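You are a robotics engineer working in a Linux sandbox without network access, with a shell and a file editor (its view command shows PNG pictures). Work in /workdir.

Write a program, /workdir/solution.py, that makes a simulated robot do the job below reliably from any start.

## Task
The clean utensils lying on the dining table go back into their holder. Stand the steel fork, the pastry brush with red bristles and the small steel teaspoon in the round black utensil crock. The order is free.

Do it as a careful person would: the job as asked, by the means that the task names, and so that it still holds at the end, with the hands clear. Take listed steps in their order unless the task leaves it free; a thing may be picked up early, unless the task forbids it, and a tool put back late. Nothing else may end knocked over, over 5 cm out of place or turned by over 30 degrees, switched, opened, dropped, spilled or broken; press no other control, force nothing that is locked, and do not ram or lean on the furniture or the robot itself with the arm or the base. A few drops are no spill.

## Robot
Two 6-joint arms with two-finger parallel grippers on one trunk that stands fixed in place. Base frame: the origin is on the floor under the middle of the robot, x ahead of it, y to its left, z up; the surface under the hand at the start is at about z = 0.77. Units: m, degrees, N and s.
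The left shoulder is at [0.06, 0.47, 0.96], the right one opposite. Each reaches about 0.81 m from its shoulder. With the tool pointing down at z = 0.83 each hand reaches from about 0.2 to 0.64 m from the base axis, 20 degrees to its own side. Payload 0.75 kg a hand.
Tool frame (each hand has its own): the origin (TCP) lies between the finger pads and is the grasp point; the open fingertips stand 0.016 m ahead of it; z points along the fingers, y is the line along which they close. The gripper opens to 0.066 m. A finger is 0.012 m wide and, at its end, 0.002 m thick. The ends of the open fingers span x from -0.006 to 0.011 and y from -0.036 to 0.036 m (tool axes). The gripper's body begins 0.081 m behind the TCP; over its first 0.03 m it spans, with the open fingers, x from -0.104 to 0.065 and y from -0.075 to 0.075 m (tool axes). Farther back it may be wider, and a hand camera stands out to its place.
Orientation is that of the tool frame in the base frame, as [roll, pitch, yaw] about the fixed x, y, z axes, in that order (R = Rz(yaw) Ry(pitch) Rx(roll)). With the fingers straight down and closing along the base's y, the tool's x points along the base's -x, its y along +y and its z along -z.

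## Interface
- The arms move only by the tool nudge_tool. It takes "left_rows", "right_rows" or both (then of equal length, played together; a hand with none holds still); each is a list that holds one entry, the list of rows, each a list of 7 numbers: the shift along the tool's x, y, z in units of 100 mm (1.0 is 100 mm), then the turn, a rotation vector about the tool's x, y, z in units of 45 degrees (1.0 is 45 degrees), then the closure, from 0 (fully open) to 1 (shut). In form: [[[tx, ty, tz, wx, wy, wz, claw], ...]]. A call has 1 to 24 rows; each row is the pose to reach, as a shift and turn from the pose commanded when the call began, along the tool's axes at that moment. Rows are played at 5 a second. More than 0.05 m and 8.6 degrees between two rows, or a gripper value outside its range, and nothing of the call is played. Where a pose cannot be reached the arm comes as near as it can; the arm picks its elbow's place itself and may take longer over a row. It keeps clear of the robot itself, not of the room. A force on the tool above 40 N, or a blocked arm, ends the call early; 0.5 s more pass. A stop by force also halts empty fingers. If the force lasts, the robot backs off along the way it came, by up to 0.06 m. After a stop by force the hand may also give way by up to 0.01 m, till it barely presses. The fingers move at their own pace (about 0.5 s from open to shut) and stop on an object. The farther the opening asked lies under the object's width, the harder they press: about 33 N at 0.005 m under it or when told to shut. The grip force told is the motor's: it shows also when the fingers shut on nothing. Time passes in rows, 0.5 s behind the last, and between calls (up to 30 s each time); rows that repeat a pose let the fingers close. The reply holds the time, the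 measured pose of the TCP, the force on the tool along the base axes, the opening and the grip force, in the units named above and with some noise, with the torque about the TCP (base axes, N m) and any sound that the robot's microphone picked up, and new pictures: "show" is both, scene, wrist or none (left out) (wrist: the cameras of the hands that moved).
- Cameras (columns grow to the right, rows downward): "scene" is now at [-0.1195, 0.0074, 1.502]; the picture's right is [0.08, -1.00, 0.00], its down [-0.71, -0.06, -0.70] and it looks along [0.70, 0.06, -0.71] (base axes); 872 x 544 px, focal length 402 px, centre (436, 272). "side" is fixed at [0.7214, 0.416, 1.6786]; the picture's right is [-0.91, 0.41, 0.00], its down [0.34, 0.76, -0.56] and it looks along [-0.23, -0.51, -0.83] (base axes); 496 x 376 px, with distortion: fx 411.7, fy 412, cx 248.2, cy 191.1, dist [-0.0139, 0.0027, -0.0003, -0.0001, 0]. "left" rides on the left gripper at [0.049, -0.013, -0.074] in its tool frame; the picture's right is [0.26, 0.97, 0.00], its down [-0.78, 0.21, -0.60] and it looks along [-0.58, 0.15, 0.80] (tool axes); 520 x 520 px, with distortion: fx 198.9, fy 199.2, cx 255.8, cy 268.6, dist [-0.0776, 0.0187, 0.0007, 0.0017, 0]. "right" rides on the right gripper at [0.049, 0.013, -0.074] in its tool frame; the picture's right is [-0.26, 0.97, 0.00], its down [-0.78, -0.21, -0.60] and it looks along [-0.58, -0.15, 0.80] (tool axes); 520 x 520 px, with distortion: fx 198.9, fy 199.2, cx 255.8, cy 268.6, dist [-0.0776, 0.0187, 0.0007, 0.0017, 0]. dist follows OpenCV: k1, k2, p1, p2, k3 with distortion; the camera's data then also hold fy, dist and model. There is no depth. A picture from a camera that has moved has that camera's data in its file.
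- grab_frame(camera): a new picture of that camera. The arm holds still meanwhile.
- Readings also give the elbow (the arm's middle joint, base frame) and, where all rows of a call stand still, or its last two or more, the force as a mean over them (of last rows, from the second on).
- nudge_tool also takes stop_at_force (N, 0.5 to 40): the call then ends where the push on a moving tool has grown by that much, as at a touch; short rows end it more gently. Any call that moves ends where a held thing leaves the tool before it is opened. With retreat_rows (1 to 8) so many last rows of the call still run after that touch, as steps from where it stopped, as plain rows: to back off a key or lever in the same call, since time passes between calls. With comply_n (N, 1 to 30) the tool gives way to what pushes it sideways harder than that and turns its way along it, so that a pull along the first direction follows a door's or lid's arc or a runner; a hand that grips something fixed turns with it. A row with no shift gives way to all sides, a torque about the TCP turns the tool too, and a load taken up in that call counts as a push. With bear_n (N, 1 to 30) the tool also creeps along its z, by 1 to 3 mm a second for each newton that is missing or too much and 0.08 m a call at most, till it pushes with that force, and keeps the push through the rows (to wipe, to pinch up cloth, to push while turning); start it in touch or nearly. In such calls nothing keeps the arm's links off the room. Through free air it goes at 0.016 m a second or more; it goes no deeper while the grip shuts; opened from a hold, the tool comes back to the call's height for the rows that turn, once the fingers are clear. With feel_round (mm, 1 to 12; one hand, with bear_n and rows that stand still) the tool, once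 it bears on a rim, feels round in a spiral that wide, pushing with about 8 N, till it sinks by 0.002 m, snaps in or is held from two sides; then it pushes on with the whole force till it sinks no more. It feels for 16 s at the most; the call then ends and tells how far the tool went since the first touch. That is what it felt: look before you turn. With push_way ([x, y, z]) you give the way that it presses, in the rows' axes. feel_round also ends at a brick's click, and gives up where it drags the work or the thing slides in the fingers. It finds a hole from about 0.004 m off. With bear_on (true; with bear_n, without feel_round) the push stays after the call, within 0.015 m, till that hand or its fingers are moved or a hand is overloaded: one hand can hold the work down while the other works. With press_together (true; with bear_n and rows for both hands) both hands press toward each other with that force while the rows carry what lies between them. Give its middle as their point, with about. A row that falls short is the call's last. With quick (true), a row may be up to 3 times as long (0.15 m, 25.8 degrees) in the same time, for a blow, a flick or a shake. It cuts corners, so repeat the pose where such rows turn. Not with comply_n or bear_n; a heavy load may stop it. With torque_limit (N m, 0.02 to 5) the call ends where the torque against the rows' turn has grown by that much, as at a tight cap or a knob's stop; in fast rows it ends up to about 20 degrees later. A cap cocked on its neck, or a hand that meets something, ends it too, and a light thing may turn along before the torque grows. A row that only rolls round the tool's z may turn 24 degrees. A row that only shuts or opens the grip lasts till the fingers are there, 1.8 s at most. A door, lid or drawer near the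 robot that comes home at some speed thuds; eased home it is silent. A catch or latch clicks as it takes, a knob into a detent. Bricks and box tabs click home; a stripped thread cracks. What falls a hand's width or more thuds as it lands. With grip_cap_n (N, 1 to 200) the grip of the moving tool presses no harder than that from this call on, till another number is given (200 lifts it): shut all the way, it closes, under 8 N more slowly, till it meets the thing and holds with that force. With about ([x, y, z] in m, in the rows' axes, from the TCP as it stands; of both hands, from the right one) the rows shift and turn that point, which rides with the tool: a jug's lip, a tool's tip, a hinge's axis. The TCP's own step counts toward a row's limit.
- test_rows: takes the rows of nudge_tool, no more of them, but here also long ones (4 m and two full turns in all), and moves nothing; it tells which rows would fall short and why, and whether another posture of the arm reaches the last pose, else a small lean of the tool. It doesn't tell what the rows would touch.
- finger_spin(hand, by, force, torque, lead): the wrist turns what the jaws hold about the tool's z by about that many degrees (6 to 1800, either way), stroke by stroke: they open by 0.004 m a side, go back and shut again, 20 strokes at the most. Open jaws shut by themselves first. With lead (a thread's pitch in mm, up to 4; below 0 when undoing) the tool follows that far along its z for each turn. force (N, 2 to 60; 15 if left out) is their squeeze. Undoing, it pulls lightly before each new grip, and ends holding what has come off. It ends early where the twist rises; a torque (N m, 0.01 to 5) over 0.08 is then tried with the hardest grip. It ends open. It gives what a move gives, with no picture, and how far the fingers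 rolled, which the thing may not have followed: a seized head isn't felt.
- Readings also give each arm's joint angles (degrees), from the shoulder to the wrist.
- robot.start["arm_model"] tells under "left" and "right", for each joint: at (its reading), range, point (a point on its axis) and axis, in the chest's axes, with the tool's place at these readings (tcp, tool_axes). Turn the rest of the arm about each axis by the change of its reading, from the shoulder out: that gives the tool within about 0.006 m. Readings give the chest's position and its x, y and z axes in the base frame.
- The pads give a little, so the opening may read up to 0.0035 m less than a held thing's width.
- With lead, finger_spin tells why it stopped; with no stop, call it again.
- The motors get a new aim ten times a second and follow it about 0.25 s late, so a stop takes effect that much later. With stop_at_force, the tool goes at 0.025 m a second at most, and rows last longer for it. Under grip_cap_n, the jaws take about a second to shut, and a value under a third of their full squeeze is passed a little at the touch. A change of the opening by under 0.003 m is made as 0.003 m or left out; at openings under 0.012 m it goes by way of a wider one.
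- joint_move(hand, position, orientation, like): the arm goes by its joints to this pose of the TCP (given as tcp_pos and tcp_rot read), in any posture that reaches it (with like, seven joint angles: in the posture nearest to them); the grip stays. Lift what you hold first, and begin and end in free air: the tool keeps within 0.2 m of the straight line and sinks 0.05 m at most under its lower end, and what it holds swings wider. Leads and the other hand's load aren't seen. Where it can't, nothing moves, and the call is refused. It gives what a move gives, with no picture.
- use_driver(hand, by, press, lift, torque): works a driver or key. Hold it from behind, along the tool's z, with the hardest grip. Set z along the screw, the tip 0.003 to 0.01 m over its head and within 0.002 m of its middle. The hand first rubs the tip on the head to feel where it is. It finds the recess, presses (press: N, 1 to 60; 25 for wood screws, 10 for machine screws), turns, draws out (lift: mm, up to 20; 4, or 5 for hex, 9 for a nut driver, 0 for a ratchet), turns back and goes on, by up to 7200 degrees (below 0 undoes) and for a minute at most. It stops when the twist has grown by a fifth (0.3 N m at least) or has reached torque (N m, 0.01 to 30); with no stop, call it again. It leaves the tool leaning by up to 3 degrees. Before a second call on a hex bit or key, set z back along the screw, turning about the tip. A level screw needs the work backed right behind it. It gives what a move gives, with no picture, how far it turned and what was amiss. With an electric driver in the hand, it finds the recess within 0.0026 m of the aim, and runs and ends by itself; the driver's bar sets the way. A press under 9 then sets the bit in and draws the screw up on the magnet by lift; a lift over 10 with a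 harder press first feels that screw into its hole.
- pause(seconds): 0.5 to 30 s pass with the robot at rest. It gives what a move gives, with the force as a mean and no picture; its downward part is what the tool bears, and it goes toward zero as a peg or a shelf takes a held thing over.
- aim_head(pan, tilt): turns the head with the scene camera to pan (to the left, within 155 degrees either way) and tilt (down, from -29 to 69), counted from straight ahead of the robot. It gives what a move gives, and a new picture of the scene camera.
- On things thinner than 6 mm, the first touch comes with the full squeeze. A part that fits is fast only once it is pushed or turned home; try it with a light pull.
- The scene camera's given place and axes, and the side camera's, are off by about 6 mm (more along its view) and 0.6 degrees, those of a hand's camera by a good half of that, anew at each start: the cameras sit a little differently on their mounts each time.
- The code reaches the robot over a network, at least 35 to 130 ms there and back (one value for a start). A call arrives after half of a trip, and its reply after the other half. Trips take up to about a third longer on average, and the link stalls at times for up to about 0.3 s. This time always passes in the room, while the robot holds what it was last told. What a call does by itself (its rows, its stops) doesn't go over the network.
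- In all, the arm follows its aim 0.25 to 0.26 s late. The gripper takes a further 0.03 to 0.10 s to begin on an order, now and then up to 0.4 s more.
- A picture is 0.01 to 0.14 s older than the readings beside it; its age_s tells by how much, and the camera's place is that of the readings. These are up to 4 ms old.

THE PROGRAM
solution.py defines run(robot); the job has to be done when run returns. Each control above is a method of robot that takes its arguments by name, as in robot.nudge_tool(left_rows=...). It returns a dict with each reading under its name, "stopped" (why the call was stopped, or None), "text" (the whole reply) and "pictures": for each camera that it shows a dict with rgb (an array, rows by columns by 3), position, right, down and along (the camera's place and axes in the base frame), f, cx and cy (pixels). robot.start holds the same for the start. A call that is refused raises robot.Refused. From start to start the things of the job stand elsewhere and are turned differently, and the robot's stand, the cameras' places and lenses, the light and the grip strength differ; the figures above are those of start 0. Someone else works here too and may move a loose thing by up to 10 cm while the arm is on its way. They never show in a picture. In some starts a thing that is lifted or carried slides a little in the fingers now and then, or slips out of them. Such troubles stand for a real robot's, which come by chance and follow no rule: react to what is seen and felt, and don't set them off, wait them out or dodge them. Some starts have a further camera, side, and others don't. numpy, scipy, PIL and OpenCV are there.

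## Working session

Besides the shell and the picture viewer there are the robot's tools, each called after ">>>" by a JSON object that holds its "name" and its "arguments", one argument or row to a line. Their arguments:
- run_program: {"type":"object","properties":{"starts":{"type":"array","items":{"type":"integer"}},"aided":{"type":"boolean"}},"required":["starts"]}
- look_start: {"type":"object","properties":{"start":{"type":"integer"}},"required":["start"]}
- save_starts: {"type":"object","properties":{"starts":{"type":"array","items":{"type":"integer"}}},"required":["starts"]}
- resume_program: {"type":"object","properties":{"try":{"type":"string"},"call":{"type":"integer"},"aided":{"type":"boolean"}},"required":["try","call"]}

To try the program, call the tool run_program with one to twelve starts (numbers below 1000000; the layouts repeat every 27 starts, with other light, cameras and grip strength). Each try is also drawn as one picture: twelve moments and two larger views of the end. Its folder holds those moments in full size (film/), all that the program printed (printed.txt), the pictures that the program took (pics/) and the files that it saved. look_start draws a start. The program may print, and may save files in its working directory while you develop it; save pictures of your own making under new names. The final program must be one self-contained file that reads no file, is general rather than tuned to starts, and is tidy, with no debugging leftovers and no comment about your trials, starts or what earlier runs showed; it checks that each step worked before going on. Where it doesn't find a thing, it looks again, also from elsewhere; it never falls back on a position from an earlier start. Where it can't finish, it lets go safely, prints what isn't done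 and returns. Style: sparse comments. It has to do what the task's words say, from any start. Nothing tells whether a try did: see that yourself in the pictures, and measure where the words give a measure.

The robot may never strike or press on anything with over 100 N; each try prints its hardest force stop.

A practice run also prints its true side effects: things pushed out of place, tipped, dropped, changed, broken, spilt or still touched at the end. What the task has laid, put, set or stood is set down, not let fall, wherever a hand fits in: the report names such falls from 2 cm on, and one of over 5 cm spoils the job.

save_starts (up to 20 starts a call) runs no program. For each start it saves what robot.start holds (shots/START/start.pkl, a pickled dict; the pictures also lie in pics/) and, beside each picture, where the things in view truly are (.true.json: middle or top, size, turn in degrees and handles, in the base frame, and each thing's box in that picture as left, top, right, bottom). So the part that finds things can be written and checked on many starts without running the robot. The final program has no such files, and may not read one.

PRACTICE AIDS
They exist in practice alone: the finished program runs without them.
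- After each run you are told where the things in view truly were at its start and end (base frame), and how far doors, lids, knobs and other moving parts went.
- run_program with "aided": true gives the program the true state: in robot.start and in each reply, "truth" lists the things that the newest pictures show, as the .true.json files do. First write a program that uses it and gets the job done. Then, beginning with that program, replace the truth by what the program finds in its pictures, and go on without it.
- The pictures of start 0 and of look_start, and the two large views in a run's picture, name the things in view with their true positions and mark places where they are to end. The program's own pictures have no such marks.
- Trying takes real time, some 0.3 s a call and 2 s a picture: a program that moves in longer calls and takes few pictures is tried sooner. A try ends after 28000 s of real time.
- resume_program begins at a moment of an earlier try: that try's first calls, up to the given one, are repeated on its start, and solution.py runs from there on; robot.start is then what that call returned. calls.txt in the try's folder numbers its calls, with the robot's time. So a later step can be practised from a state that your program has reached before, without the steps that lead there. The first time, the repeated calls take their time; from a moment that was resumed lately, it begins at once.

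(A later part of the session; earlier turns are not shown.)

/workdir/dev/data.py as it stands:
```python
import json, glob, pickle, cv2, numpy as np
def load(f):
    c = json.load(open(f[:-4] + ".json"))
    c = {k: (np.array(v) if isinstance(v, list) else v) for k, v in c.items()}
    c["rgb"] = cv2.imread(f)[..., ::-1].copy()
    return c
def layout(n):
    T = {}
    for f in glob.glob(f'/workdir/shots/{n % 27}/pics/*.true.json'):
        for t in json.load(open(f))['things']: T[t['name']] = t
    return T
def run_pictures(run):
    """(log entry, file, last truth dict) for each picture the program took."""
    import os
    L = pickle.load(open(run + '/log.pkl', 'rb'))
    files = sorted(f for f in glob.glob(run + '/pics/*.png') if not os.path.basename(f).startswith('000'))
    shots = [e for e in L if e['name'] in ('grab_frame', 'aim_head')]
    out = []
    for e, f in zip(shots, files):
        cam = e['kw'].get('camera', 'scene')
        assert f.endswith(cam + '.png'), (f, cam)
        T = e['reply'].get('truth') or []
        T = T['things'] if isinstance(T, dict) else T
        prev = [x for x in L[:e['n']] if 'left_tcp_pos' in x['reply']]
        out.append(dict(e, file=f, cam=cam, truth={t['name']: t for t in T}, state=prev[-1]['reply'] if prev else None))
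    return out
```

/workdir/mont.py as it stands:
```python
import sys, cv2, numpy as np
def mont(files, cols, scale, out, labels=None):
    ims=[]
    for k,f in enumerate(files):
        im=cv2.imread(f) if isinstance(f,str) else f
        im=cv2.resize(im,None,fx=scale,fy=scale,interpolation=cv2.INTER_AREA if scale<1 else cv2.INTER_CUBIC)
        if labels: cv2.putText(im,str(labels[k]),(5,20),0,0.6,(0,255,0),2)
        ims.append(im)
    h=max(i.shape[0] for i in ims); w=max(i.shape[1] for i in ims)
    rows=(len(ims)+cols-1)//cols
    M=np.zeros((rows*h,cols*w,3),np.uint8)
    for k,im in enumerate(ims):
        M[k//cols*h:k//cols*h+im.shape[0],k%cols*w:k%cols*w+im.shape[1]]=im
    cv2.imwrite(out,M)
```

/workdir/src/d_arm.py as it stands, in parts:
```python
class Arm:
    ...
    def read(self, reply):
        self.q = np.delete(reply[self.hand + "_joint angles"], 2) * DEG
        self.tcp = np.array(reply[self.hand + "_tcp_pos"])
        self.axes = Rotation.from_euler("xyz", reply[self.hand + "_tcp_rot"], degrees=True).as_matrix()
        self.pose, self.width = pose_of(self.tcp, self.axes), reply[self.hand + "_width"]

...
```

```bash
cd /workdir && cat src/c_plan.py src/d_arm.py
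```

```text
class Room:
    """What is known of the table and the things on it."""

    def __init__(self, outline):
        self.outline, self.crock, self.bottle = outline, None, None
        self.lying, self.standing, self.failed, self.misses = {}, {}, [], []

    def shift(self, by):
        """Take over the offset between two cameras' views of the same things."""
        self.crock, self.bottle = self.crock + by, None if self.bottle is None else self.bottle + by
        self.lying = {name: thing._replace(middle=thing.middle + by) for name, thing in self.lying.items()}

    def inside(self, xy):
        """Distance from the table's edge."""
        edge = np.roll(self.outline, -1, 0) - self.outline
        normal = np.column_stack([-edge[:, 1], edge[:, 0]]) / norm(edge)[:, None]
        return (xy @ normal.T - np.sum(normal * self.outline, 1)).min(-1)

    def gap_to_tall(self, points, crock=True):
        gap = np.ones(points.shape[:-1])
        if crock:
            top = max([RIM] + [FLOOR + KINDS[name].length for name in self.standing])
            gap = gap_to_cylinder(points, self.crock, CROCK_TOP + 0.2 * (top - RIM), top)
        if self.bottle is not None:
            gap = np.minimum(gap, gap_to_cylinder(points, self.bottle, BOTTLE_RADIUS, BOTTLE_TOP))
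        return gap

    def gap_to_lying(self, xy, but):
        gap = np.ones(xy.shape[:-1])
        for name, thing in self.lying.items():
            if name != but:
                kind, d = KINDS[name], xy - thing.middle
                along = np.clip(d @ unit(thing.yaw), -kind.length / 2, kind.length / 2)
                width = np.interp(along + kind.length / 2, kind.stations, kind.widths)
                gap = np.minimum(gap, norm(d - along[..., None] * unit(thing.yaw)) - width / 2)
        return gap

    def drop_risk(self, points):
        """How likely a thing that slips here is to go over the table's edge or to hit the bottle."""
        xy, spread = points[..., :2], 0.05 + 0.7 * np.minimum(points[..., 2] - TABLE, 0.18)
        risk = squeeze(self.inside(xy) / spread, 1, 0.3)
        return risk if self.bottle is None else risk + 0.4 * squeeze(norm(xy - self.bottle) / spread, 1, 0.3)

    def clearance(self, hand, q, opening, hold=None, crock=True):
        """Least distance of gripper, forearm and load from the tall things, the table and the trunk."""
        local = hull_points(opening, 0.045)
        points = placed(hand, q, local)
        tcp, R, elbow = forward(hand, q)
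        forearm = np.linspace(elbow, tcp - WRIST * R[..., 2], 7, axis=-2)
        gaps = [self.gap_to_tall(points, crock), self.gap_to_tall(forearm) - 0.035, points[..., local[:, 2] < -0.06, 2] - TABLE,
                np.maximum(points[..., 0] - TRUNK_FRONT, points[..., 2] - TRUNK_TOP - 0.03)]
        if hold:
            gaps.append(self.gap_to_tall(placed(hand, q, load_points(hold)), crock) - 0.012)
        return np.min([g.min(-1) for g in gaps], 0)


def squeeze(value, easy, tight):
    """Cost that rises from 0 at the easy value to 1 at the tight one."""
    return np.maximum((value - easy) / (tight - easy), 0) ** 2


def strain(hand, pose):
    """How awkward a pose is for the arm; infinite where it is out of reach."""
    q, reach = inverse(hand, pose), norm(wrist_offset(hand, pose))
    spare = np.minimum(q - JOINT_LOW, JOINT_HIGH - q).min(-1)
    cost = squeeze(reach, 0.555, REACH) + squeeze(spare, 20 * DEG, 4 * DEG) + 0.3 * (q[..., 5] / np.pi) ** 2 + squeeze(np.abs(q[..., 3]), 90 * DEG, 150 * DEG)
    return np.where((reach < REACH - 0.002) & (spare > 3 * DEG), cost, np.inf)


# foot and head: where the utensil's lower and upper end come to rest, from the crock's axis.
Release = namedtuple("Release", "cost pose top foot head")


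def release(room, hand, hold, like=None):
    """How to let the held utensil down into the crock, already leaning towards a free part of the wall near its foot."""
    kind = KINDS[hold.name]
    drop, short = kind.length - hold.inset, kind.length < RIM - FLOOR
    heading, slant, offset, aside = grid(np.arange(0, 360, 6) * DEG, np.array([-16, -12, 12, 16] if short else [-15, -12, 12, 15]) * DEG,
                                         (0.012, 0.020) if short else (0.008, 0.016), [0] if short else (-0.026, 0, 0.026))
    wall, outward = unit(heading + np.pi * (slant > 0)), bearing(hand, room.crock)
    foot = offset[:, None] * wall + aside[:, None] * unit(heading + np.pi / 2)
    head = foot + (np.sqrt(0.065 ** 2 - aside ** 2) - offset)[:, None] * wall
    pose = poses(room.crock + foot + drop * np.abs(np.sin(slant))[:, None] * wall, FLOOR + drop * np.cos(slant),
                 outward + wrap(heading - outward), slant - hold.angle)
    cost = 0.6 * (offset < offset.max()) + (1.2 if short else 0.6) * (np.abs(slant) < slant.max()) + 0.4 * (aside != 0)
    cost += 0.5 * squeeze(np.abs(pose[:, 4]), 60 * DEG, 85 * DEG) + 1.0 * (short and hold.angle < 0)
    for name, other in room.standing.items():
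        apart = norm(np.linspace(foot - other.foot, head - other.head, 4)).min(0)
        cost += (1.5 if name == "teaspoon" else 1) * squeeze(apart, 0.036, 0.018)
    if like is not None:
        cost += (norm(wrap(pose[:, 3:] - like[3:])) / (15 * DEG)) ** 2 + (norm(pose[:, :2] - like[:2]) / 0.04) ** 2
    keep = np.flatnonzero(norm(wrist_offset(hand, pose)) < REACH + (0.01 if like is not None else -0.015))
    keep = keep[np.argsort(cost[keep])[:500]]
    pose, wall, foot, head, cost = pose[keep], wall[keep], foot[keep], head[keep], cost[keep]

    local = hull_points(kind.widths[3] + 0.01, 0.013) - [0, 0, PINCH]
    points = pose[:, None, :3] + local[local[:, 2] > -0.155] @ np.swapaxes(tool_axes(pose), 1, 2)
    xy = points[..., :2] - room.crock
    below = RIM * (np.abs(norm(xy) - (MOUTH + CROCK_TOP) / 2) < 0.010)
    for name, other in room.standing.items():
        below = np.maximum(below, (FLOOR + KINDS[name].length) * (norm(xy - other.head) < 0.025))
    fall = (below + 0.005 - points[..., 2]).max(-1, initial=0.003)
    pose[:, 2] += fall
    cost += strain(hand, pose) + (fall / 0.032) ** 2 + (fall > 0.048)
    for k in np.argsort(cost)[:20]:
        if not np.isfinite(cost[k]) or fall[k] > 0.075:
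            continue
        top = pose[k] + [*-0.4 * foot[k], RIM + 0.035 - FLOOR - fall[k], 0, 0, 0]
        path = glide(hand, [top, pose[k]])
        stray = norm(placed(hand, path, load_points(hold))[:, -1, :2] - room.crock).max()
        if smooth(path) and stray < 0.04 and room.clearance(hand, path, 0.02, crock=False).min() > 0.02:
            return Release(cost[k], pose[k], top, foot[k], head[k])
    return None


def table_poses(xy, heading, tilt):
    """Poses in which the fingertips' lowest corners touch the table at xy."""
    ahead = 0.003 * np.clip(tilt / (20 * DEG), -1, 1)
    return poses(xy + ahead[..., None] * unit(heading), TABLE + 0.002 * np.cos(tilt) + 0.006 * np.abs(np.sin(tilt)), heading, tilt)


def table_strain(hand, pose):
    return strain(hand, pose) + squeeze(pose[..., 4], 10 * DEG, 42 * DEG) + squeeze(pose[..., 4], -20 * DEG, -40 * DEG)


Grasp = namedtuple("Grasp", "cost hand pose hold")
CARRY_ANGLES = {way * np.pi / 2 - tilt * DEG: 0.0 for way in (1, -1) for tilt in range(-35, 41, 5)}


def standing_angles(room, hand, name):
    """The angles of a hold at the handle's end in which this hand can stand the utensil, with the cost of that."""
    releases = {a: release(room, hand, Hold(name, KINDS[name].inset, a)) for a in CARRY_ANGLES if abs(a) < 86 * DEG}
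    return {angle: found.cost for angle, found in releases.items() if found}


def grasps(room, hand, name, thing, angles):
    """Grasps on the handle at these angles, best first: at its end, or near its middle if only to carry it."""
    kind, carry = KINDS[name], angles is CARRY_ANGLES
    insets = kind.balance * np.array([0.3, 0.65, 1.0, 1.35, 1.7, 2.1]) if carry else [kind.inset]
    inset, angle, skew = grid(insets, list(angles), np.arange(-4, 5) * (10 if carry else 3) * DEG)
    xy = thing.middle + (inset - kind.length / 2)[:, None] * unit(thing.yaw)
    pose = table_poses(xy, thing.yaw + skew + np.pi * (angle < 0), np.sign(angle) * np.pi / 2 - angle)
    cost = table_strain(hand, pose) + [angles[a] for a in angle] + (skew / ((15 if carry else 8) * DEG)) ** 2
    cost += 2 * carry * (inset / kind.balance - 1) ** 2 + 2 * squeeze(room.inside(xy), 0.025, 0.0)
    for other in room.failed:
        cost += 1.5 * (norm(pose[:, :2] - other[:2]) < 0.03) * (norm(wrap(pose[:, 3:] - other[3:])) < 15 * DEG)
    keep = np.flatnonzero(np.isfinite(cost))
    keep = keep[np.argsort(cost[keep])[:250]]
    inset, angle, pose, cost = inset[keep], angle[keep], pose[keep], cost[keep]
    gap = np.min([room.clearance(hand, inverse(hand, pose + z * UP), kind.opening) + z / 4 for z in (0, 0.08)], 0)
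    fingers = pose[:, None, :2] + unit(pose[:, 3] + np.pi / 2)[:, None] * [[-1], [1]] * (kind.opening / 2 + 0.006)
    span = (np.linspace(0, kind.length, 8) - inset[:, None]) * np.sign(angle)[:, None]
    aligned = np.insert(pose[:, None, :2] + span[..., None] * unit(pose[:, 3])[:, None], 2, TABLE, -1)
    cost += 2 * squeeze(gap, 0.04, 0.018) + squeeze(room.gap_to_lying(fingers, name).min(-1), 0.012, 0.0)
    cost += squeeze(room.gap_to_tall(aligned).min(-1), 0.02, 0.0)
    return [Grasp(cost[k], hand, pose[k], Hold(name, inset[k], angle[k])) for k in np.argsort(cost) if gap[k] > 0.012]


def staging(room, grasp, taker, angles):
    """Where a utensil held in this grasp is best laid for the taker: the cost and the hand's pose there."""
    name, inset, angle = grasp.hold
    kind = KINDS[name]
    x, y, yaw = grid(np.arange(0.34, 0.70, 0.02), np.arange(-0.46, 0.47, 0.02), np.arange(0, 360, 15) * DEG)
    xy = np.column_stack([x, y])
    pose = table_poses(xy, yaw + np.pi * (angle < 0), np.full(len(x), grasp.pose[4]))
    cost = strain(grasp.hand, pose) + norm(xy - grasp.pose[:2]) / 0.4
    keep = np.isfinite(cost)
    xy, yaw, pose, cost = xy[keep], yaw[keep], pose[keep], cost[keep]
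    body = xy[:, None] + (np.linspace(0, kind.length, 8) - inset)[:, None] * unit(yaw)[:, None]
    edge, others = room.inside(body).min(1), room.gap_to_lying(body, name).min(1)
    tall = room.gap_to_tall(np.insert(body, 2, TABLE, -1)).min(1)
    cost += squeeze(edge, 0.08, 0.04) + squeeze(others, 0.055, 0.03) + squeeze(tall, 0.07, 0.04)
    keep = np.flatnonzero((edge > 0.025) & (others > 0.024) & (tall > 0.028))
    handle = body[keep, 0] + kind.inset * unit(yaw[keep])
    hoped = np.min([table_strain(taker, table_poses(handle, yaw[keep] + np.pi * (a < 0), np.full(len(keep), np.sign(a) * np.pi / 2 - a))) + extra
                    for a, extra in angles.items()], 0)
    order = np.argsort(cost[keep] + hoped)[:400]
    keep, hoped = keep[order], hoped[order]
    gap = room.clearance(grasp.hand, inverse(grasp.hand, pose[keep]), kind.opening)
    cost[keep] += np.where(gap > 0.015, 2 * squeeze(gap, 0.04, 0.018), np.inf)
    best = np.inf, None
    for bound, k in sorted(zip(cost[keep] + hoped, keep))[:80]:
        if bound < best[0]:
            for taken in grasps(room, taker, name, Lying(body[k].mean(0), yaw[k], 0), angles)[:1]:
                best = min(best, (cost[k] + taken.cost, pose[k]), key=lambda option: option[0])
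    return best


# spot: where the fingertips come down, along and across the utensil from its middle.
Shove = namedtuple("Shove", "cost hand pose spot stroke")


def crowding(room, name, middle, yaw):
    """How badly a utensil would lie there for taking it."""
    body = middle[..., None, :] + np.linspace(-0.5, 0.5, 7)[:, None] * KINDS[name].length * unit(yaw)[..., None, :]
    tall = room.gap_to_tall(np.insert(body, 2, TABLE, -1))
    reach = np.min([norm(middle - shoulder(hand)[:2]) for hand in SIDE], 0)
    cost = 3 * squeeze(tall, 0.12, 0.04).mean(-1) + squeeze(tall.min(-1), 0.015, 0.0) + squeeze(reach, 0.55, 0.62)
    return cost + squeeze(room.inside(body).min(-1), 0.06, 0.02) + squeeze(room.gap_to_lying(body, name).min(-1), 0.025, 0.0)


def shove(room, name):
    """A stroke of the shut fingertips that rakes the utensil out of a place where it cannot be grasped."""
    kind, thing = KINDS[name], room.lying[name]
    share, side, slew, length = grid(np.linspace(-0.42, 0.42, 7), (1, -1), np.array([-35, 0, 35]) * DEG, (0.05, 0.09))
    spot = np.column_stack([share * kind.length, -side * np.interp((share + 0.5) * kind.length, kind.stations, kind.widths) / 2])
    start = thing.middle + spot @ turn(2, -thing.yaw)[:2, :2]
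    way, yaw = thing.yaw + side * np.pi / 2 + slew, thing.yaw
    stroke = length[:, None] * unit(way)
    for _ in range(5):
        yaw = yaw + length / 5 * np.sin(way - yaw) * share / (kind.length * (share ** 2 + 0.08))
    gain = crowding(room, name, start + stroke - spot[:, :1] * unit(yaw), yaw) - crowding(room, name, thing.middle, np.array(thing.yaw))
    k, heading, tilt = grid(np.flatnonzero(gain < -0.3), np.arange(0, 360, 15) * DEG, np.array([-35, -20, 0, 20, 38]) * DEG)
    first, last = table_poses(start[k], heading, tilt), table_poses(start[k] + stroke[k], heading, tilt)
    options = []
    for hand in SIDE:
        cost = gain[k] + table_strain(hand, first) + strain(hand, last) + squeeze(np.abs(slew[k]), 0, 50 * DEG)
        cost += sum(1.5 * (norm(first[:, :2] - other[:2]) < 0.02) for other in room.failed)
        keep = np.flatnonzero(np.isfinite(cost))
        keep = keep[np.argsort(cost[keep])[:1500]]
        gap = np.min([room.clearance(hand, inverse(hand, pose[keep]), 0.02) for pose in (first, first + 0.08 * UP, last)], 0)
        options += [Shove(cost[i] + 2 * squeeze(g, 0.04, 0.018), hand, first[i], spot[k[i]], stroke[k[i]]) for i, g in zip(keep, gap) if g > 0.01]
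    return min(options, key=lambda option: option.cost, default=None)


# taker is None if the grasping hand stands the utensil itself; angles are those of the hand that comes last.
Plan = namedtuple("Plan", "cost grasp taker angles")
RELAY_COST = 2.0


def plan(room, name):
    """The easiest next step for a utensil: to stand it, to lay it where it can be taken well, or to rake it free."""
    thing = room.lying[name]
    carries = {hand: grasps(room, hand, name, thing, CARRY_ANGLES) for hand in SIDE}
    if all(grasp.cost > 7 for found in carries.values() for grasp in found) and (stroke := shove(room, name)):
        return stroke
    takers = {hand: angles for hand in SIDE if (angles := standing_angles(room, hand, name))}
    plans = [Plan(g.cost, g, None, angles) for hand, angles in takers.items() for g in grasps(room, hand, name, thing, angles)[:1]]
    for hand, (taker, angles) in itertools.product(SIDE, takers.items()):
        options = {}
        for grasp in carries[hand]:
            options.setdefault((grasp.hold.angle > 0, round(grasp.pose[4] / (25 * DEG))), grasp)
        for grasp in list(options.values())[:4]:
            if grasp.cost + RELAY_COST + min(angles.values()) < min([p.cost for p in plans], default=np.inf):
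                plans.append(Plan(grasp.cost + RELAY_COST + staging(room, grasp, taker, angles)[0], grasp, taker, angles))
                if hand != taker and plans[-1].cost > 15:
                    cost = grasp.cost + 15 + staging(room, grasp, taker, CARRY_ANGLES)[0]
                    plans.append(Plan(cost, grasp, taker, CARRY_ANGLES))
    return min((p for p in plans if np.isfinite(p.cost)), key=lambda p: p.cost, default=None)


def route(room, hand, start, goal, opening, hold=None):
    """A joint path from start to goal with room to spare, which keeps a load over the table."""
    local = np.vstack([finger_solids(opening)[:, 0], *([load_points(hold)] if hold else [])])
    ends = room.clearance(hand, inverse(hand, np.array([start, goal])), opening, hold).min()
    options = []
    drawn_in = -unit(bearing(hand, np.array([start[:2], goal[:2]])))
    shifts = [0 * drawn_in, 0.08 * drawn_in, 0.16 * drawn_in]
    if hold:
        shifts += [[share * ([0.58, room.outline[:, 1].mean()] - start[:2]), [0, 0]] for share in (0.35, 0.7)]
    for height, shift in itertools.product((0.0, 0.82, 0.85, 0.9, 0.96, 1.02, 1.08, 1.14, 1.2), shifts):
        vias = np.array([start, goal])
        vias[:, 2] = np.maximum(vias[:, 2], height)
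        vias[:, :2] += shift
        for a, b in (vias, (vias[0], goal), (start, vias[1])):
            first, last = glide(hand, [start, a]), glide(hand, [b, goal])
            for middle in (glide(hand, [a, b]), swing(first[-1], last[0])):
                path = np.vstack([first, middle, last])
                if smooth(path):
                    points = placed(hand, path, local)
                    low = points[..., 2].min(-1) - TABLE
                    steps = norm(np.diff(points[:, [0, -1]], axis=0)).mean(1)
                    cost = steps.sum() + 0.3 * squeeze(low.min(), min(0.035, low[0], low[-1]), 0.0)
                    cost += 0.1 * squeeze(path[:, 4].min(), 25 * DEG, 14 * DEG)
                    if hold:
                        cost += steps @ room.drop_risk(points[1:, [-8, -4]]).mean(1) / 0.15
                    if low.min() > min(0.015, low[0], low[-1]) - 0.003:
                        options.append((cost, path))
    best = np.inf, None
    for cost, path in sorted(options, key=lambda option: option[0]):
        if cost < best[0]:
            gap = room.clearance(hand, path[::2], opening, hold)
            cost += 0.5 * squeeze(gap, 0.055, 0.03).mean() + 0.3 * squeeze(gap.min(), min(0.045, ends), min(0.045, ends) - 0.01)
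            if gap.min() > min(0.012, ends - 0.004) and cost < best[0]:
                best = cost, path
    if best[1] is None:
        raise Trouble("no free way for the arm")
    return best[1]


class Arm:
    """One soft-jointed arm; its aim is led ahead of the wanted path by the joints' sag and friction."""

    def __init__(self, robot, hand):
        self.robot, self.hand = robot, hand
        self.opening, self.way, self.bias = FULL_OPENING, np.zeros(6), np.zeros((3, 6))
        self.read(robot.start)
        self.aim, self.load = self.q, None

    def read(self, reply):
        self.q = np.delete(reply[self.hand + "_joint angles"], 2) * DEG
        self.tcp = np.array(reply[self.hand + "_tcp_pos"])
        self.axes = Rotation.from_euler("xyz", reply[self.hand + "_tcp_rot"], degrees=True).as_matrix()
        self.pose, self.width = pose_of(self.tcp, self.axes), reply[self.hand + "_width"]

    def look(self):
        view = self.robot.grab_frame(camera=self.hand)["pictures"][self.hand]
        return dict(view, fingers=self.tcp + finger_solids(self.width) @ self.axes.T)

    def lag(self, q):
        lever = np.sin(q[1] + 0.2) + np.sin(q[1] + q[2])
        sag = np.array([0, 0.93 * lever, 0.2, 0, 0.1, 0])
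        friction = np.array([0.13, 0.1 + 0.6 * lever, 0.45, 0.12, 0.25, 0.15])
        return (sag - self.way * friction) * DEG + self.bias[self.way.astype(int), np.arange(6)]

    def play(self, aims, **options):
        """Play joint aims as rows; False if the force reading stopped them."""
        (tcp0, R0, _), (tcp, R, _) = forward(self.hand, self.aim), forward(self.hand, np.array(aims))
        closure = np.full(len(aims), 1 - self.opening / FULL_OPENING)
        rows = np.column_stack([(tcp - tcp0) @ R0 / 0.1, Rotation.from_matrix(R0.T @ R).as_rotvec() / (45 * DEG), closure])
        reply = self.robot.nudge_tool(**{self.hand + "_rows": [rows.tolist()]}, **options)
        self.read(reply)
        self.aim = self.q if reply["stopped"] else aims[-1]
        if reply["stopped"] and "force" not in reply["stopped"]:
            raise Trouble(reply["stopped"])
        return not reply["stopped"]

    def sweep(self, aims, pace):
        """Play joint aims so that each call starts and ends gently."""
        aims = np.array([self.aim, *aims])
        tcp, R, _ = forward(self.hand, aims)
        turned = Rotation.from_matrix(np.swapaxes(R[:-1], 1, 2) @ R[1:]).magnitude()
        turned = np.maximum(turned, np.abs(np.diff(aims, axis=0)).max(1) / 1.5)
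        marks = np.append(0, np.cumsum(np.maximum(norm(np.diff(tcp, axis=0)) / 0.045, turned / (8 * DEG)))) / pace
        bounds = np.linspace(0, marks[-1], int(marks[-1] / 14) + 2)
        for a, b in zip(bounds, bounds[1:]):
            ease = (1 - np.cos(np.linspace(0, np.pi, int(1.6 * (b - a)) + 3)[1:])) / 2
            if not self.play(np.column_stack([np.interp(a + (b - a) * ease, marks, joint) for joint in aims.T])):
                return False
        return True

    def follow(self, path, pace=1.0, learn=True):
        """Follow a joint path through free air. Near full reach, friction alone can trip the force limit."""
        for _ in range(4):
            path = path + np.linspace(1, 0, len(path))[:, None] * (self.q - path[0])
            aims, mark, travel = [], self.q, np.zeros(6)
            for q in path[1:]:
                moved = np.abs(q - mark) > 0.12 * DEG
                way = np.where(moved, np.sign(q - mark), self.way)
                travel = travel * (way == self.way) + moved * np.abs(q - mark)
                self.way, mark = way, np.where(moved, q, mark)
                aims.append(q - self.lag(q))
            if self.sweep(aims, pace):
                break
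            path, pace = path[norm(path[:-1] - self.q).argmin():], 0.6 * pace
        else:
            raise Trouble("the arm is held up")
        if learn:
            miss = np.clip(self.q - path[-1], -DEG, DEG) * (travel > 0.3 * DEG)
            self.bias += 0.3 * miss
            self.bias[self.way.astype(int), np.arange(6)] += 0.3 * miss

    def move(self, knots, pace=1.0, learn=True):
        path = glide(self.hand, [self.pose, *knots])
        if not smooth(path):
            raise Trouble("the wrist cannot follow that way")
        self.follow(path, pace, learn)

    def settle(self, goal, tolerance=0.003):
        goal = pose_of(*forward(self.hand, inverse(self.hand, goal))[:2])
        for _ in range(2):
            if norm(self.pose[:2] - goal[:2]) > tolerance or abs(self.pose[2] - goal[2]) > 2 * tolerance:
                self.move([goal], 0.3)

    def grip(self, opening):
        self.opening = opening
        if not (self.play([self.aim] * 3) or self.play([self.aim] * 3)):
            raise Trouble("the fingers are held up")

    def check_load(self):
        if self.width < 0.003:
            raise Trouble("it has left the fingers")

    def let_go(self, opening):
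        self.grip(opening)
        if self.width < opening - 0.006:
            raise Trouble("the fingers do not open")
        self.load = None

    def touch_down(self, goal):
        """Sink until the table stops the fingertips, then take the push off."""
        self.move([goal + 0.003 * UP], 0.2, False)
        for depth in np.arange(0.001, 0.026, 0.004):
            height, aim = self.pose[2], inverse(self.hand, goal - depth * UP)
            if not self.sweep([aim - self.lag(aim)], 0.1) and self.pose[2] < goal[2] + 0.012:
                return
            if height - self.pose[2] < 0.0012 and self.pose[2] > goal[2] - depth + 0.001:
                break
        else:
            raise Trouble("no table under the fingertips")
        self.sweep([inverse(self.hand, self.pose + 0.002 * UP)], 0.3)

    def rest_at(self, pose):
        """A joint move, which also fixes the pose that the robot counts its rows from."""
        q = inverse(self.hand, pose)
        tcp, R, _ = forward(self.hand, q)
        angles = Rotation.from_matrix(R).as_euler("xyz", degrees=True)
        self.read(self.robot.joint_move(hand=self.hand, position=tcp.tolist(), orientation=angles.tolist(),
                                        like=np.insert(q / DEG, 2, 0).tolist()))
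        self.aim, self.way = q, np.zeros(6)
        self.bias -= self.bias[1:].mean(0) / 2
```

```bash
cd /workdir && cat src/e_job.py dev/harness.py
```

```text
class Job:
    def __init__(self, robot):
        self.robot, self.room, self.crock = robot, None, None
        self.arms = {hand: Arm(robot, hand) for hand in SIDE}
        self.todo, self.tries, self.sought = list(KINDS), dict.fromkeys(KINDS, 0), set()

    def travel(self, arm, goal, pace=1.0):
        hold = arm.load.hold if arm.load else None
        arm.follow(route(self.room, arm.hand, arm.pose, goal, max(arm.opening, arm.width), hold), pace)

    def clear_hands(self):
        """Put back whatever is still held and take both hands out of the way."""
        for arm in self.arms.values():
            if arm.load and arm.width > 0.003:
                self.lay_down(arm, arm.load.pose)
            arm.load = None
            if arm.pose[2] < 0.84:
                arm.grip(max(arm.opening, 0.03))
                arm.move([arm.pose + 0.05 * UP], 0.5)
            rest = np.array([0.27, -0.45 * SIDE[arm.hand], 1.12, 0, 0, 0])
            if norm(arm.pose[:3] - rest[:3]) > 0.02:
                if self.room:
                    self.travel(arm, rest)
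                arm.rest_at(rest)

    def survey(self):
        for pan, tilt in ((0, 47), (-20, 38), (20, 38)):
            view = self.robot.aim_head(pan=pan, tilt=tilt)["pictures"]["scene"]
            self.crock, score = find_crock(view, (0.62, 0), (0.28, 0.56))
            if score > CROCK_SHOWS:
                break
        else:
            raise Trouble("the crock is not to be seen")
        room = self.room = self.room or Room(find_table(view))
        bottle = find_bottle(view, room)
        room.crock, room.bottle = self.crock, room.bottle if bottle is None else bottle
        room.lying = find_utensils(view, room, (0.55, room.outline[:, 1].mean()), 0.5, self.todo)
        self.todo = [name for name in KINDS if name in self.todo or name in room.lying]
        note("survey", room.crock, room.lying, score)

    def search(self, name):
        """Look for a utensil with the hands' cameras: on both sides of the crock, then over the open table."""
        room = self.room
        away = np.arctan2(room.crock[1], room.crock[0])
        spots = [room.crock + 0.08 * unit(away) + 0.16 * unit(away + side * np.pi / 2) for side in (1, -1)]
        for spot in spots + [np.array([0.55, room.outline[:, 1].mean() + y]) for y in (0.2, -0.2)]:
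            arm = self.arms["left" if spot[1] > 0.05 else "right"]
            pose = poses(spot, 1.1, bearing(arm.hand, spot), 20 * DEG)
            arm.opening = FULL_OPENING
            self.travel(arm, pose_of(*forward(arm.hand, inverse(arm.hand, pose - 0.03 * np.r_[unit(pose[3]), 0, 0, 0, 0]))[:2]))
            found = find_utensils(arm.look(), room, spot, 0.25, self.todo)
            note("search", spot, found)
            self.clear_hands()
            if name in found:
                room.lying[name] = found[name]
                return
        self.sought.add(name)

    def sight(self, arm, name, pose):
        """Come over the utensil and find it with the hand's camera."""
        room, expected = self.room, self.room.lying[name].middle
        arm.opening = FULL_OPENING
        self.travel(arm, pose + 0.09 * UP)
        seen = find_utensils(arm.look(), room, expected, 0.07, self.todo).get(name)
        note("sight", seen)
        if seen is None:
            room.misses.append(expected)
            raise Trouble("it is not where it was seen")
        room.shift(np.clip(seen.middle - expected, -0.02, 0.02))
        room.lying[name] = seen

    def look_closely(self, arm, name, table=TABLE):
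        """Refine the utensil's place, if enough of it shows."""
        view, known = arm.look(), self.room.lying[name]
        maps = shades(view)
        fits = [fit_utensil(view, maps, name, [*known.middle + turn(2, known.yaw)[:2, :2] @ shift, known.yaw], table)
                for shift in ((0, 0), (0, 0.005), (0, -0.005), (0.012, 0), (-0.012, 0))]
        best = max(fits, key=lambda fit: fit.score)
        note("closely", best)
        if best.score < GONE:
            raise Trouble("it is no longer there")
        if best.score > SHOWS - 0.05:
            self.room.lying[name] = best

    def rake(self, name, step):
        arm = self.arms[step.hand]

        def goal():
            thing = self.room.lying[name]
            return table_poses(thing.middle + turn(2, thing.yaw)[:2, :2] @ step.spot, *step.pose[3:5])

        self.sight(arm, name, step.pose)
        arm.opening = 0.036
        arm.move([goal() + 0.07 * UP, goal() + 0.025 * UP], 0.4)
        self.look_closely(arm, name)
        arm.grip(0)
        arm.settle(goal() + 0.018 * UP)
        arm.touch_down(goal())
        start = arm.pose - 0.003 * UP
        arm.move([start, start + [*step.stroke, 0, 0, 0, 0]], 0.2, False)
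        arm.move([arm.pose + 0.08 * UP], 0.5, False)

    def refit(self, grasp, angles):
        """The grasp on the utensil as it is now seen that is most like this one."""
        def change(other):
            return np.abs(wrap(other.pose[3:] - grasp.pose[3:])).sum() / (8 * DEG) + norm(other.pose[:2] - grasp.pose[:2]) / 0.03

        options = grasps(self.room, grasp.hand, grasp.hold.name, self.room.lying[grasp.hold.name], angles)
        best = min(options, key=lambda option: option.cost + change(option), default=None)
        if best is None or change(best) > 6 or best.cost > grasp.cost + 6:
            raise Trouble("it cannot be taken as planned")
        note("refit", best)
        return best

    def pick(self, grasp, angles):
        """Take the utensil, aiming with the hand's camera."""
        arm, room, name = self.arms[grasp.hand], self.room, grasp.hold.name
        kind = KINDS[name]
        self.sight(arm, name, grasp.pose)
        grasp = self.refit(grasp, angles)
        arm.opening = kind.opening
        arm.move([grasp.pose + 0.07 * UP, grasp.pose + 0.03 * UP], 0.4)
        self.look_closely(arm, name)
        grasp = self.refit(grasp, angles)
        goal, inset = grasp.pose, grasp.hold.inset
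        for _ in range(3):
            arm.settle(goal + 0.018 * UP)
            arm.touch_down(goal)
            self.look_closely(arm, name, TABLE + min(arm.pose[2] - goal[2], 0.005))
            thing = room.lying[name]
            goal = table_poses(thing.middle + (inset - kind.length / 2) * unit(thing.yaw), goal[3], goal[4])
            ahead, aside = (arm.pose[:2] - goal[:2]) @ turn(2, thing.yaw)[:2, :2]
            note("touch", ahead, aside, arm.pose[2] - goal[2])
            if abs(aside) < 0.007 and -max(0.004, 0.3 * inset) < ahead < max(0.007, 0.3 * inset):
                break
            arm.move([arm.pose + 0.018 * UP], 0.3, False)
        else:
            raise Trouble("the fingers do not come down beside it")
        arm.grip(0)
        if not 0.003 < arm.width < max(kind.widths) + 0.003:
            room.misses.append(room.lying[name].middle)
            raise Trouble("the fingers missed it")
        arm.load = grasp._replace(hold=Hold(name, inset + ahead, np.sign(grasp.hold.angle) * np.pi / 2 - arm.pose[4]))
        room.misses.clear()
        self.sought.clear()
        arm.move([arm.pose + 0.04 * UP], 0.4, False)
        arm.check_load()
        return arm

    def lay_down(self, arm, goal):
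        self.travel(arm, goal + 0.04 * UP, 0.6)
        arm.check_load()
        arm.touch_down(goal)
        arm.let_go(KINDS[arm.load.hold.name].opening)
        arm.move([arm.pose + 0.07 * UP], 0.5)

    def relay(self, step):
        """Lay the utensil where it can be taken by the end of its handle."""
        arm = self.pick(step.grasp, CARRY_ANGLES)
        goal = staging(self.room, arm.load, step.taker, step.angles)[1]
        if goal is None:
            raise Trouble("there is no free place to lay it")
        self.lay_down(arm, goal)

    def crock_moved(self):
        crock, score = find_crock(self.robot.grab_frame(camera="scene")["pictures"]["scene"], self.crock, (0.13, 0.13))
        note("crock", crock, score)
        moved = score > CROCK_SHOWS and norm(crock - self.crock) > 0.012
        if moved:
            self.room.crock = self.crock = crock
        return moved

    def way_in(self, arm, like=None):
        way = release(self.room, arm.hand, arm.load.hold, like)
        if way is None:
            raise Trouble("there is no way into the crock")
        note("release", way, arm.load.hold)
        return way

    def stand(self, step):
        arm, room = self.pick(step.grasp, step.angles), self.room
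        room.crock = self.crock
        name, way, rise = arm.load.hold.name, self.way_in(arm), 0.0

        def level(share):
            return way.top + share * (way.pose - way.top) + rise * UP

        self.travel(arm, way.top, 0.7)
        if self.crock_moved():
            way = self.way_in(arm)
            self.travel(arm, way.top, 0.7)
        try:
            for shares in ([0.6], [0.6, 0.87]):
                arm.move([level(share) for share in shares], 0.4)
                rim = find_rim(arm.look(), room.crock)
                note("rim", rim)
                if rim is not None:
                    room.crock, rise = rim[:2], np.clip(rim[2] - RIM, -0.006, 0.008)
                    way = self.way_in(arm, way.pose)
                elif shares == [0.6] and self.crock_moved():
                    raise Trouble("the crock has been moved")
            arm.settle(level(0.87))
            arm.move([level(1)], 0.15, False)
            arm.check_load()
            debug_look(arm)
            arm.let_go(arm.width + 0.011)
            self.todo.remove(name)
            room.standing[name] = way
        finally:
            arm.move([level(0 if arm.load else 0.3)], 0.4, False)

    def advance(self, name):
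        """Take the next step with this utensil; False if there is none."""
        room = self.room
        if name not in room.lying and name not in self.sought:
            self.search(name)
        if name not in room.lying:
            return False
        room.standing.pop(name, None)
        step = plan(room, name)
        note("plan", step and step._replace(**{"angles": None} if isinstance(step, Plan) else {}))
        if isinstance(step, Shove):
            self.tries[name] += 1
            room.failed.append(step.pose)
            self.rake(name, step)
        elif step:
            try:
                (self.relay if step.taker else self.stand)(step)
            except Trouble:
                room.failed.append(step.grasp.pose)
                raise
        return step is not None

    def step(self):
        """Go on with one of the utensils, putting off those that keep giving trouble."""
        for name in sorted(self.todo, key=lambda name: self.tries[name] // 4):
            try:
                if self.tries[name] < 12 and self.advance(name):
                    return True
            except (Trouble, self.robot.Refused) as trouble:
                print(f"{name}: {str(trouble).split(';')[0]}")
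                self.tries[name] += 1
                return True
        return False


def run(robot):
    job = Job(robot)
    for steps_left in range(36, -3, -1):
        try:
            job.clear_hands()
            job.survey()
            if steps_left <= 0 or not job.step():
                break
        except (Trouble, robot.Refused) as trouble:
            print(str(trouble).split(";")[0])
    for name in job.todo:
        print(f"Not done: the {name} " + ("still lies on the table." if job.room and name in job.room.lying else "is not to be seen."))
    if not job.todo:
        print("The teaspoon, the fork and the pastry brush stand in the crock.")


import pickle, time, traceback
_TRACE = open("trace.txt", "w")
_LOG = []


def trace(*a):
    print(*a, file=_TRACE, flush=True)


def note(what, *a):
    def f(x):
        if isinstance(x, dict): return "{" + " ".join(k[:2] + f(v) for k, v in x.items()) + "}"
        if isinstance(x, Lying): return "(%.3f %.3f y%.0f s%.2f)" % (*x.middle, wrap(x.yaw) / DEG, x.score)
        if isinstance(x, Hold): return "%s in%.1f b%.0f" % (x.name[:2], x.inset * 1000, x.angle / DEG)
        if isinstance(x, Grasp): return "%s c%.1f %s %s" % (x.hand[0], x.cost, f(x.pose), f(x.hold))
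        if isinstance(x, Release): return "c%.1f %s foot%s head%s" % (x.cost, f(x.pose), np.round(x.foot * 1000), np.round(x.head * 1000))
        if isinstance(x, (Plan, Shove)): return " ".join(map(f, x))
        if isinstance(x, np.ndarray) and len(x) == 6: return "[%.4f %.4f %.4f h%.0f t%.0f]" % (*x[:3], *wrap(x[3:5]) / DEG)
        if isinstance(x, np.ndarray): return str(np.round(x, 4))
        if isinstance(x, (float, np.floating)): return "%.4f" % x
        return str(x)
    _LOG[-1].setdefault("data", {})[what] = [_plain(x) for x in a]
    trace("#", what, *map(f, a))


def debug_look(arm):
    arm.look()


def _plain(x):
    if isinstance(x, tuple) and hasattr(x, "_fields"): return {k: _plain(v) for k, v in x._asdict().items()}
    if isinstance(x, dict): return {k: _plain(v) for k, v in x.items()}
    return x


class _Proxy:
    Refused = None

    def __init__(self, robot):
        self._r, self.start, self.Refused, self.n = robot, robot.start, robot.Refused, 0
        self.job = None

    def __getattr__(self, name):
        def call(**kw):
            t = time.time()
            r = getattr(self._r, name)(**kw)
            self.n += 1
            stack = [f.name for f in traceback.extract_stack()[:-1]]
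            where = ">".join(stack[stack.index("run") + 1:]) if "run" in stack else ""
            where = where.replace("run>", "").replace(">sweep>play", "").replace(">_logged_move>follow", "").replace(">play", "").replace("step>", "")
            arms = {h: dict(aim=a.aim, way=a.way.copy(), bias=a.bias.copy(), opening=a.opening) for h, a in _JOB[0].arms.items()}
            for v in r.get("pictures", {}).values():
                v["truth"] = r.get("truth")
            _LOG.append(dict(n=self.n, name=name, where=where, kw=kw, arms=arms, todo=list(_JOB[0].todo), reply={k: v for k, v in r.items() if k != "pictures"}))
            hand = "left" if "left_rows" in kw else "right" if "right_rows" in kw else kw.get("hand")
            if hand:
                R = Rotation.from_euler("xyz", r[hand + "_tcp_rot"], degrees=True).as_matrix()
                p = pose_of(np.array(r[hand + "_tcp_pos"]), R)
                trace(self.n, where, hand[0], "t%.0f" % r["clock"], "rows", len(kw.get(hand + "_rows", [[]])[0]), "[%.4f %.4f %.4f] h%.0f t%.1f l%.1f" % (*p[:3], *p[3:] / DEG),
                      "F%.0f" % norm(np.array(r[hand + "_wrist_force"])), "w%.4f g%.0f" % (r[hand + "_width"], r[hand + "_grip_force"]),
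                      r["stopped"] or "", r.get("sound", ""), "%.1fs" % (time.time() - t))
            else:
                T = r.get("truth") or []
                T = T["things"] if isinstance(T, dict) else T
                trace(self.n, where, name, kw, "; ".join("%s %s y%.0f z%s" % (x["name"][:2], x["centre"], x["yaw"], x["foot_top_z"]) for x in T if x["name"] in _JOB[0].todo[:1] or (x["name"] in KINDS and x["centre"][2] > 0.79)), "%.1fs" % (time.time() - t))
            return r
        return call


_JOB, _run, _init, _move = [], run, Job.__init__, Arm.follow


def _job_init(self, robot):
    _init(self, robot)
    _JOB.append(self)


def _logged_move(self, knots, *a, **k):
    _move(self, knots, *a, **k)
    q = knots[-1]
    e = (self.pose - pose_of(*forward(self.hand, q)[:2]))
    _LOG[-1].update(goal=q, end_aim=self.aim, hand=self.hand)
    trace("      miss mm", np.round(e[:3] * 1000, 1), "deg", np.round(wrap(e[3:]) / DEG, 1))


Job.__init__, Arm.follow = _job_init, _logged_move


def run(robot):
    try:
        _run(_Proxy(robot))
    finally:
        pickle.dump(_LOG, open("log.pkl", "wb"))
```

```bash
cd /workdir && cat dev/tr.sh dev/lib.py tmp/p2.py; grep -n -i "thud\|clatter\|sound" runs/016_*/trace.txt | head -20; python3 - <<'E'
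import pickle,glob
for f in sorted(glob.glob('runs/01[0-6]_*/log.pkl')):
    try: L=pickle.load(open(f,'rb'))
    except Exception as e: continue
    for e in L:
        r=e['reply']
        ks=[k for k in r if 'sound' in k or 'heard' in k]
        t=r.get('text','')
        if ks and r[ks[0]] or 'thud' in t:
            print(f[5:-8],e['n'],e['where'],[r[k] for k in ks], [l for l in t.split('\n') if 'thud' in l][:1])
E
```

```text
#!/bin/sh
# usage: tr.sh run from to
awk -v a=$2 -v b=$3 '/^[0-9]/{n=$1} n>=a&&n<=b' /workdir/runs/$1/trace.txt | sed -e 's/grab_frame {.camera.: .\(.\)[a-z]*.}/pic-\1/; s/aim_head {[^}]*}//; s/; the commanded pose.*//; s/ *[0-9.]*s$//; s/(the readings.*//; s/rows /r/; s/^\([0-9]*\) \(stand\|relay\|survey\)>\(pick>\)\?/\1 /' | awk '/^ /{printf " miss%s", substr($0,14); next} {printf "\n%s", $0} END{print ""}' | sed -e 's/deg.*//; s/  */ /g' | cut -c1-210
import sys; sys.path[:0]=['/workdir','/workdir/dev']
from data import *
from mont import mont
for _f in ('a_geometry','b_vision','c_plan'):
    exec(compile(open(f'/workdir/src/{_f}.py').read(),_f,'exec'))
def scene_files():
    import re
    out=[(int(re.search(r'start(\d+)',f).group(1)),f) for f in sorted(glob.glob('/workdir/runs/010_start*/pics/003_scene.png'))]
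    return out+[(n,f'/workdir/shots/{n}/pics/000_scene.png') for n in range(40)]
def draw(im,view,pts,col,closed=True):
    cv2.polylines(im,[np.round(project(view,pts)*8).astype(np.int32)],closed,col,1,cv2.LINE_AA,3)
def ring(c,r,z): return np.column_stack([c+r*unit(np.linspace(0,6.283,40)),np.full(40,z)])
def wrist_view(p):
    v=load(p['file']); h=p['cam']; st=p['state']
    R=Rotation.from_euler('xyz',st[h+'_tcp_rot'],degrees=True).as_matrix(); t=np.array(st[h+'_tcp_pos'])
    v['fingers']=t+finger_solids(st[h+'_width'])@R.T; v['pose']=pose_of(t,R)
    return v
def lying(t): return t['foot_top_z'][1]<0.79 and t['foot_top_z'][0]>0.76
exec(open('/workdir/dev/lib.py').read())
import time
rooms=pickle.load(open('/workdir/dev/rooms.pkl','rb'))
def mk(n):
    r=rooms[n]; T=layout(n)
    room=Room(r[0] if not isinstance(r,dict) else r['outline']); room.bottle=r[1] if not isinstance(r,dict) else r['bottle']
    room.crock=np.array(T['utensil crock']['centre'][:2])
    room.lying={k:Lying(np.array(T[k]['centre'][:2]),T[k]['yaw']*DEG,1) for k in KINDS}
    return room
if __name__=='__main__':
  for n in map(int,sys.argv[1:]):
    room=mk(n); print('== %d r %.3f'%(n,norm(room.crock-shoulder('right')[:2])))
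    for name in KINDS:
        s='  %s '%name[:2]
        for _ in range(4):
            t0=time.time(); p=plan(room,name)
            if p is None: s+='NO PLAN'; break
            if isinstance(p,Shove):
                th=room.lying[name]; room.lying[name]=th._replace(middle=th.middle+p.stroke); s+='[shove] '; continue
            g=p.grasp; th=room.lying[name]
            s+='[%.1fs %s c%.1f/%.1f t%.0f b%.0f sk%.0f in%.0f'%(time.time()-t0,g.hand[0],p.cost,g.cost,g.pose[4]/DEG,g.hold.angle/DEG,wrap(g.pose[3]-th.yaw+np.pi*(g.hold.angle<0))/DEG,g.hold.inset*1000)
            park=np.array([0.27,-0.45*SIDE[g.hand],1.12,0,0,0])
            try:
                route(room,g.hand,park,g.pose+0.09*UP,0.066)
                if p.taker:
                    c,pose=staging(room,g,p.taker,p.angles); yaw=pose[3]+np.pi*(g.hold.angle<0)
                    route(room,g.hand,g.pose+0.035*UP,pose+0.035*UP,0.012,g.hold)
                    room.lying[name]=Lying(pose[:2]+(KINDS[name].length/2-g.hold.inset)*unit(yaw),yaw,1); s+=' ->(%.2f %.2f %.0f)] '%(*room.lying[name].middle,wrap(yaw)/DEG)
                else:
                    r=release(room,g.hand,g.hold); q=inverse(g.hand,r.pose); foot=placed(g.hand,q,load_points(g.hold))[-1]
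                    t0=time.time(); path=route(room,g.hand,g.pose+0.04*UP,r.top,0.012,g.hold)
                    s+='] rel c%.1f wall%.0f th%.0f lam%.0f off%.0f fall%.0f reach%.3f q%s %.1fs'%(r.cost,wrap(np.arctan2(*r.head[::-1])-bearing(g.hand,room.crock))/DEG,r.pose[4]/DEG,(r.pose[4]+g.hold.angle)/DEG,norm(foot[:2]-room.crock)*1000,(foot[2]-FLOOR)*1000,norm(wrist_offset(g.hand,r.pose)),np.round(q[3:]/DEG).astype(int),time.time()-t0)
                    room.standing[name]=r; del room.lying[name]
                    route(room,g.hand,r.top,park,0.03)
                    break
            except Trouble as e: s+=' TROUBLE %s'%e; break
        print(s,flush=True)
013_start113 211 stand>_logged_move>move ['thud'] ['heard: thud']
013_start120 162 stand>grip>play ['thud'] ['heard: thud']
```

```bash
cd /workdir && cat tmp/c5.py dev/rimset.py; cat dev/hist.py; cat dev/data.py; python3 - <<'E'
exec(open('/workdir/dev/lib.py').read())
T=layout(0)
for k,v in T.items(): print(k,v)
E
```

```text
exec(open('/workdir/dev/lib.py').read()); exec(open('/workdir/dev/rimset.py').read())
S=rimset(); pickle.dump([dict(s,hold=tuple(s['hold'])) for s in S],open('tmp/rimset.pkl','wb'))
for s in S:
    v=s['view']; p=v['pose']; m=find_rim(v,s['scene']); u=unit(p[3])*np.sign(p[4]); B=np.array([u,[-u[1],u[0]]])
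    print(s['run'],s['n'],s['hand'][0],s['hold'].name[:2],'b%4.0f t%4.0f z%.3f'%(s['hold'].angle/DEG,p[4]/DEG,p[2]),'eff-true',np.round(B@(s['eff']-s['true'])*1e3),'dz %.0f'%(s['dz']*1e3),'scene-eff',np.round(B@(s['scene']-s['eff'])*1e3),'' if m is None else 'wrist-eff %s z%.0f'%(np.round(B@(m[:2]-s['eff'])*1e3),(m[2]-RIM)*1e3))
"""pictures taken over the crock with the effective crock place in the hand's frame"""
def rimset(pattern='runs/01[3-9]_*'):
    out=[]
    for r in sorted(glob.glob('/workdir/'+pattern)):
        try: P=run_pictures(r)
        except Exception as e: continue
        L=pickle.load(open(r+'/log.pkl','rb'))
        for i,p in enumerate(P):
            if p['cam']=='scene' or 'stand' not in p['where'] or 'pick' in p['where']: continue
            rel=[q for q in L[:p['n']-1] if 'release' in q.get('data',{})]
            if not rel: continue
            way,hold=rel[-1]['data']['release'][:2]
            if not isinstance(hold,dict) or hold['name'] not in p['truth']: continue
            t=p['truth'][hold['name']]
            if t['centre'][2]<0.82: continue
            tr=np.array([q for q in P[:i+1] if 'utensil crock' in q['truth']][-1]['truth']['utensil crock']['centre'][:2])
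            sc=[q for q in P[:i] if 'survey' in q.get('data',{})][-1]['data']['survey'][0]
            v=wrist_view(p); pose=v['pose']; H=Hold(**hold); K=KINDS[H.name]
            D=tool_axes(pose)@[-np.sin(H.angle),0,np.cos(H.angle)]
            mid=pose[:3]+D*(K.length/2-H.inset)
            out.append(dict(run=r[-12:],n=p['n'],view=v,hold=H,true=tr,scene=sc,eff=tr+mid[:2]-t['centre'][:2],dz=mid[2]-t['centre'][2],t=t,D=D,hand=p['cam'],file=p['file']))
    return out
import pickle,sys,numpy as np,glob
for r in sys.argv[1:]:
    L=pickle.load(open(r+'/log.pkl','rb')); print(r); last={}
    crock=None
    for e in L:
        T=e['reply'].get('truth') or []
        T=T['things'] if isinstance(T,dict) else T
        T={t['name']:t for t in T}
        if 'utensil crock' in T: crock=np.array(T['utensil crock']['centre'][:2])
        for n,t in T.items():
            if n=='utensil crock' or crock is None or 'mustard' in n: continue
            d=np.array(t['centre'][:2])-crock
            if np.linalg.norm(d)<0.07 and t['centre'][2]<0.92:
                key=tuple(t['centre'])
                if n in last and np.linalg.norm(np.subtract(key,last[n]))<0.003: continue
                last[n]=key
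                a=np.arctan2(crock[1]+0.47,crock[0]-0.06); u=np.array([np.cos(a),np.sin(a)])
                h=t['foot_top_z'][1]-t['foot_top_z'][0]
                print('   ',e['n'],e['where'][:22],n[:5],'rad %.3f lat %.3f'%(d@u,d@[-u[1],u[0]]),'z',t['foot_top_z'],'lean %.0f'%np.degrees(np.arccos(min(1,h/t['size'][0]))),'yaw %.0f'%((t['yaw']-np.degrees(a)+180)%360-180), 'tilt',t['tilt'])
import json, glob, pickle, cv2, numpy as np
def load(f):
    c = json.load(open(f[:-4] + ".json"))
    c = {k: (np.array(v) if isinstance(v, list) else v) for k, v in c.items()}
    c["rgb"] = cv2.imread(f)[..., ::-1].copy()
    return c
def layout(n):
    T = {}
    for f in glob.glob(f'/workdir/shots/{n % 27}/pics/*.true.json'):
        for t in json.load(open(f))['things']: T[t['name']] = t
    return T
def run_pictures(run):
    """(log entry, file, last truth dict) for each picture the program took."""
    import os
    L = pickle.load(open(run + '/log.pkl', 'rb'))
    files = sorted(f for f in glob.glob(run + '/pics/*.png') if not os.path.basename(f).startswith('000'))
    shots = [e for e in L if e['name'] in ('grab_frame', 'aim_head')]
    out = []
    for e, f in zip(shots, files):
        cam = e['kw'].get('camera', 'scene')
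        assert f.endswith(cam + '.png'), (f, cam)
        T = e['reply'].get('truth') or []
        T = T['things'] if isinstance(T, dict) else T
        prev = [x for x in L[:e['n']] if 'left_tcp_pos' in x['reply']]
        out.append(dict(e, file=f, cam=cam, truth={t['name']: t for t in T}, state=prev[-1]['reply'] if prev else None))
    return out
teaspoon {'name': 'teaspoon', 'centre': [0.548, 0.199, 0.772], 'size': [0.13, 0.02, 0.005], 'yaw': 177.0, 'tilt': 0, 'foot_top_z': [0.77, 0.775], 'box': [260, 241, 278, 276]}
utensil crock {'name': 'utensil crock', 'centre': [0.749, -0.179, 0.855], 'size': [0.15, 0.15, 0.17], 'yaw': 138.0, 'tilt': 0, 'foot_top_z': [0.77, 0.94], 'box': [125, 283, 166, 349]}
pastry brush {'name': 'pastry brush', 'centre': [0.493, 0.031, 0.776], 'size': [0.206, 0.036, 0.011], 'yaw': 8.0, 'tilt': 0, 'foot_top_z': [0.77, 0.781], 'handles': [[0.455, 0.026, 0.775]], 'box': [200, 192, 219, 266]}
fork {'name': 'fork', 'centre': [0.585, -0.17, 0.772], 'size': [0.18, 0.027, 0.005], 'yaw': -93.0, 'tilt': 0, 'foot_top_z': [0.77, 0.775]}
```

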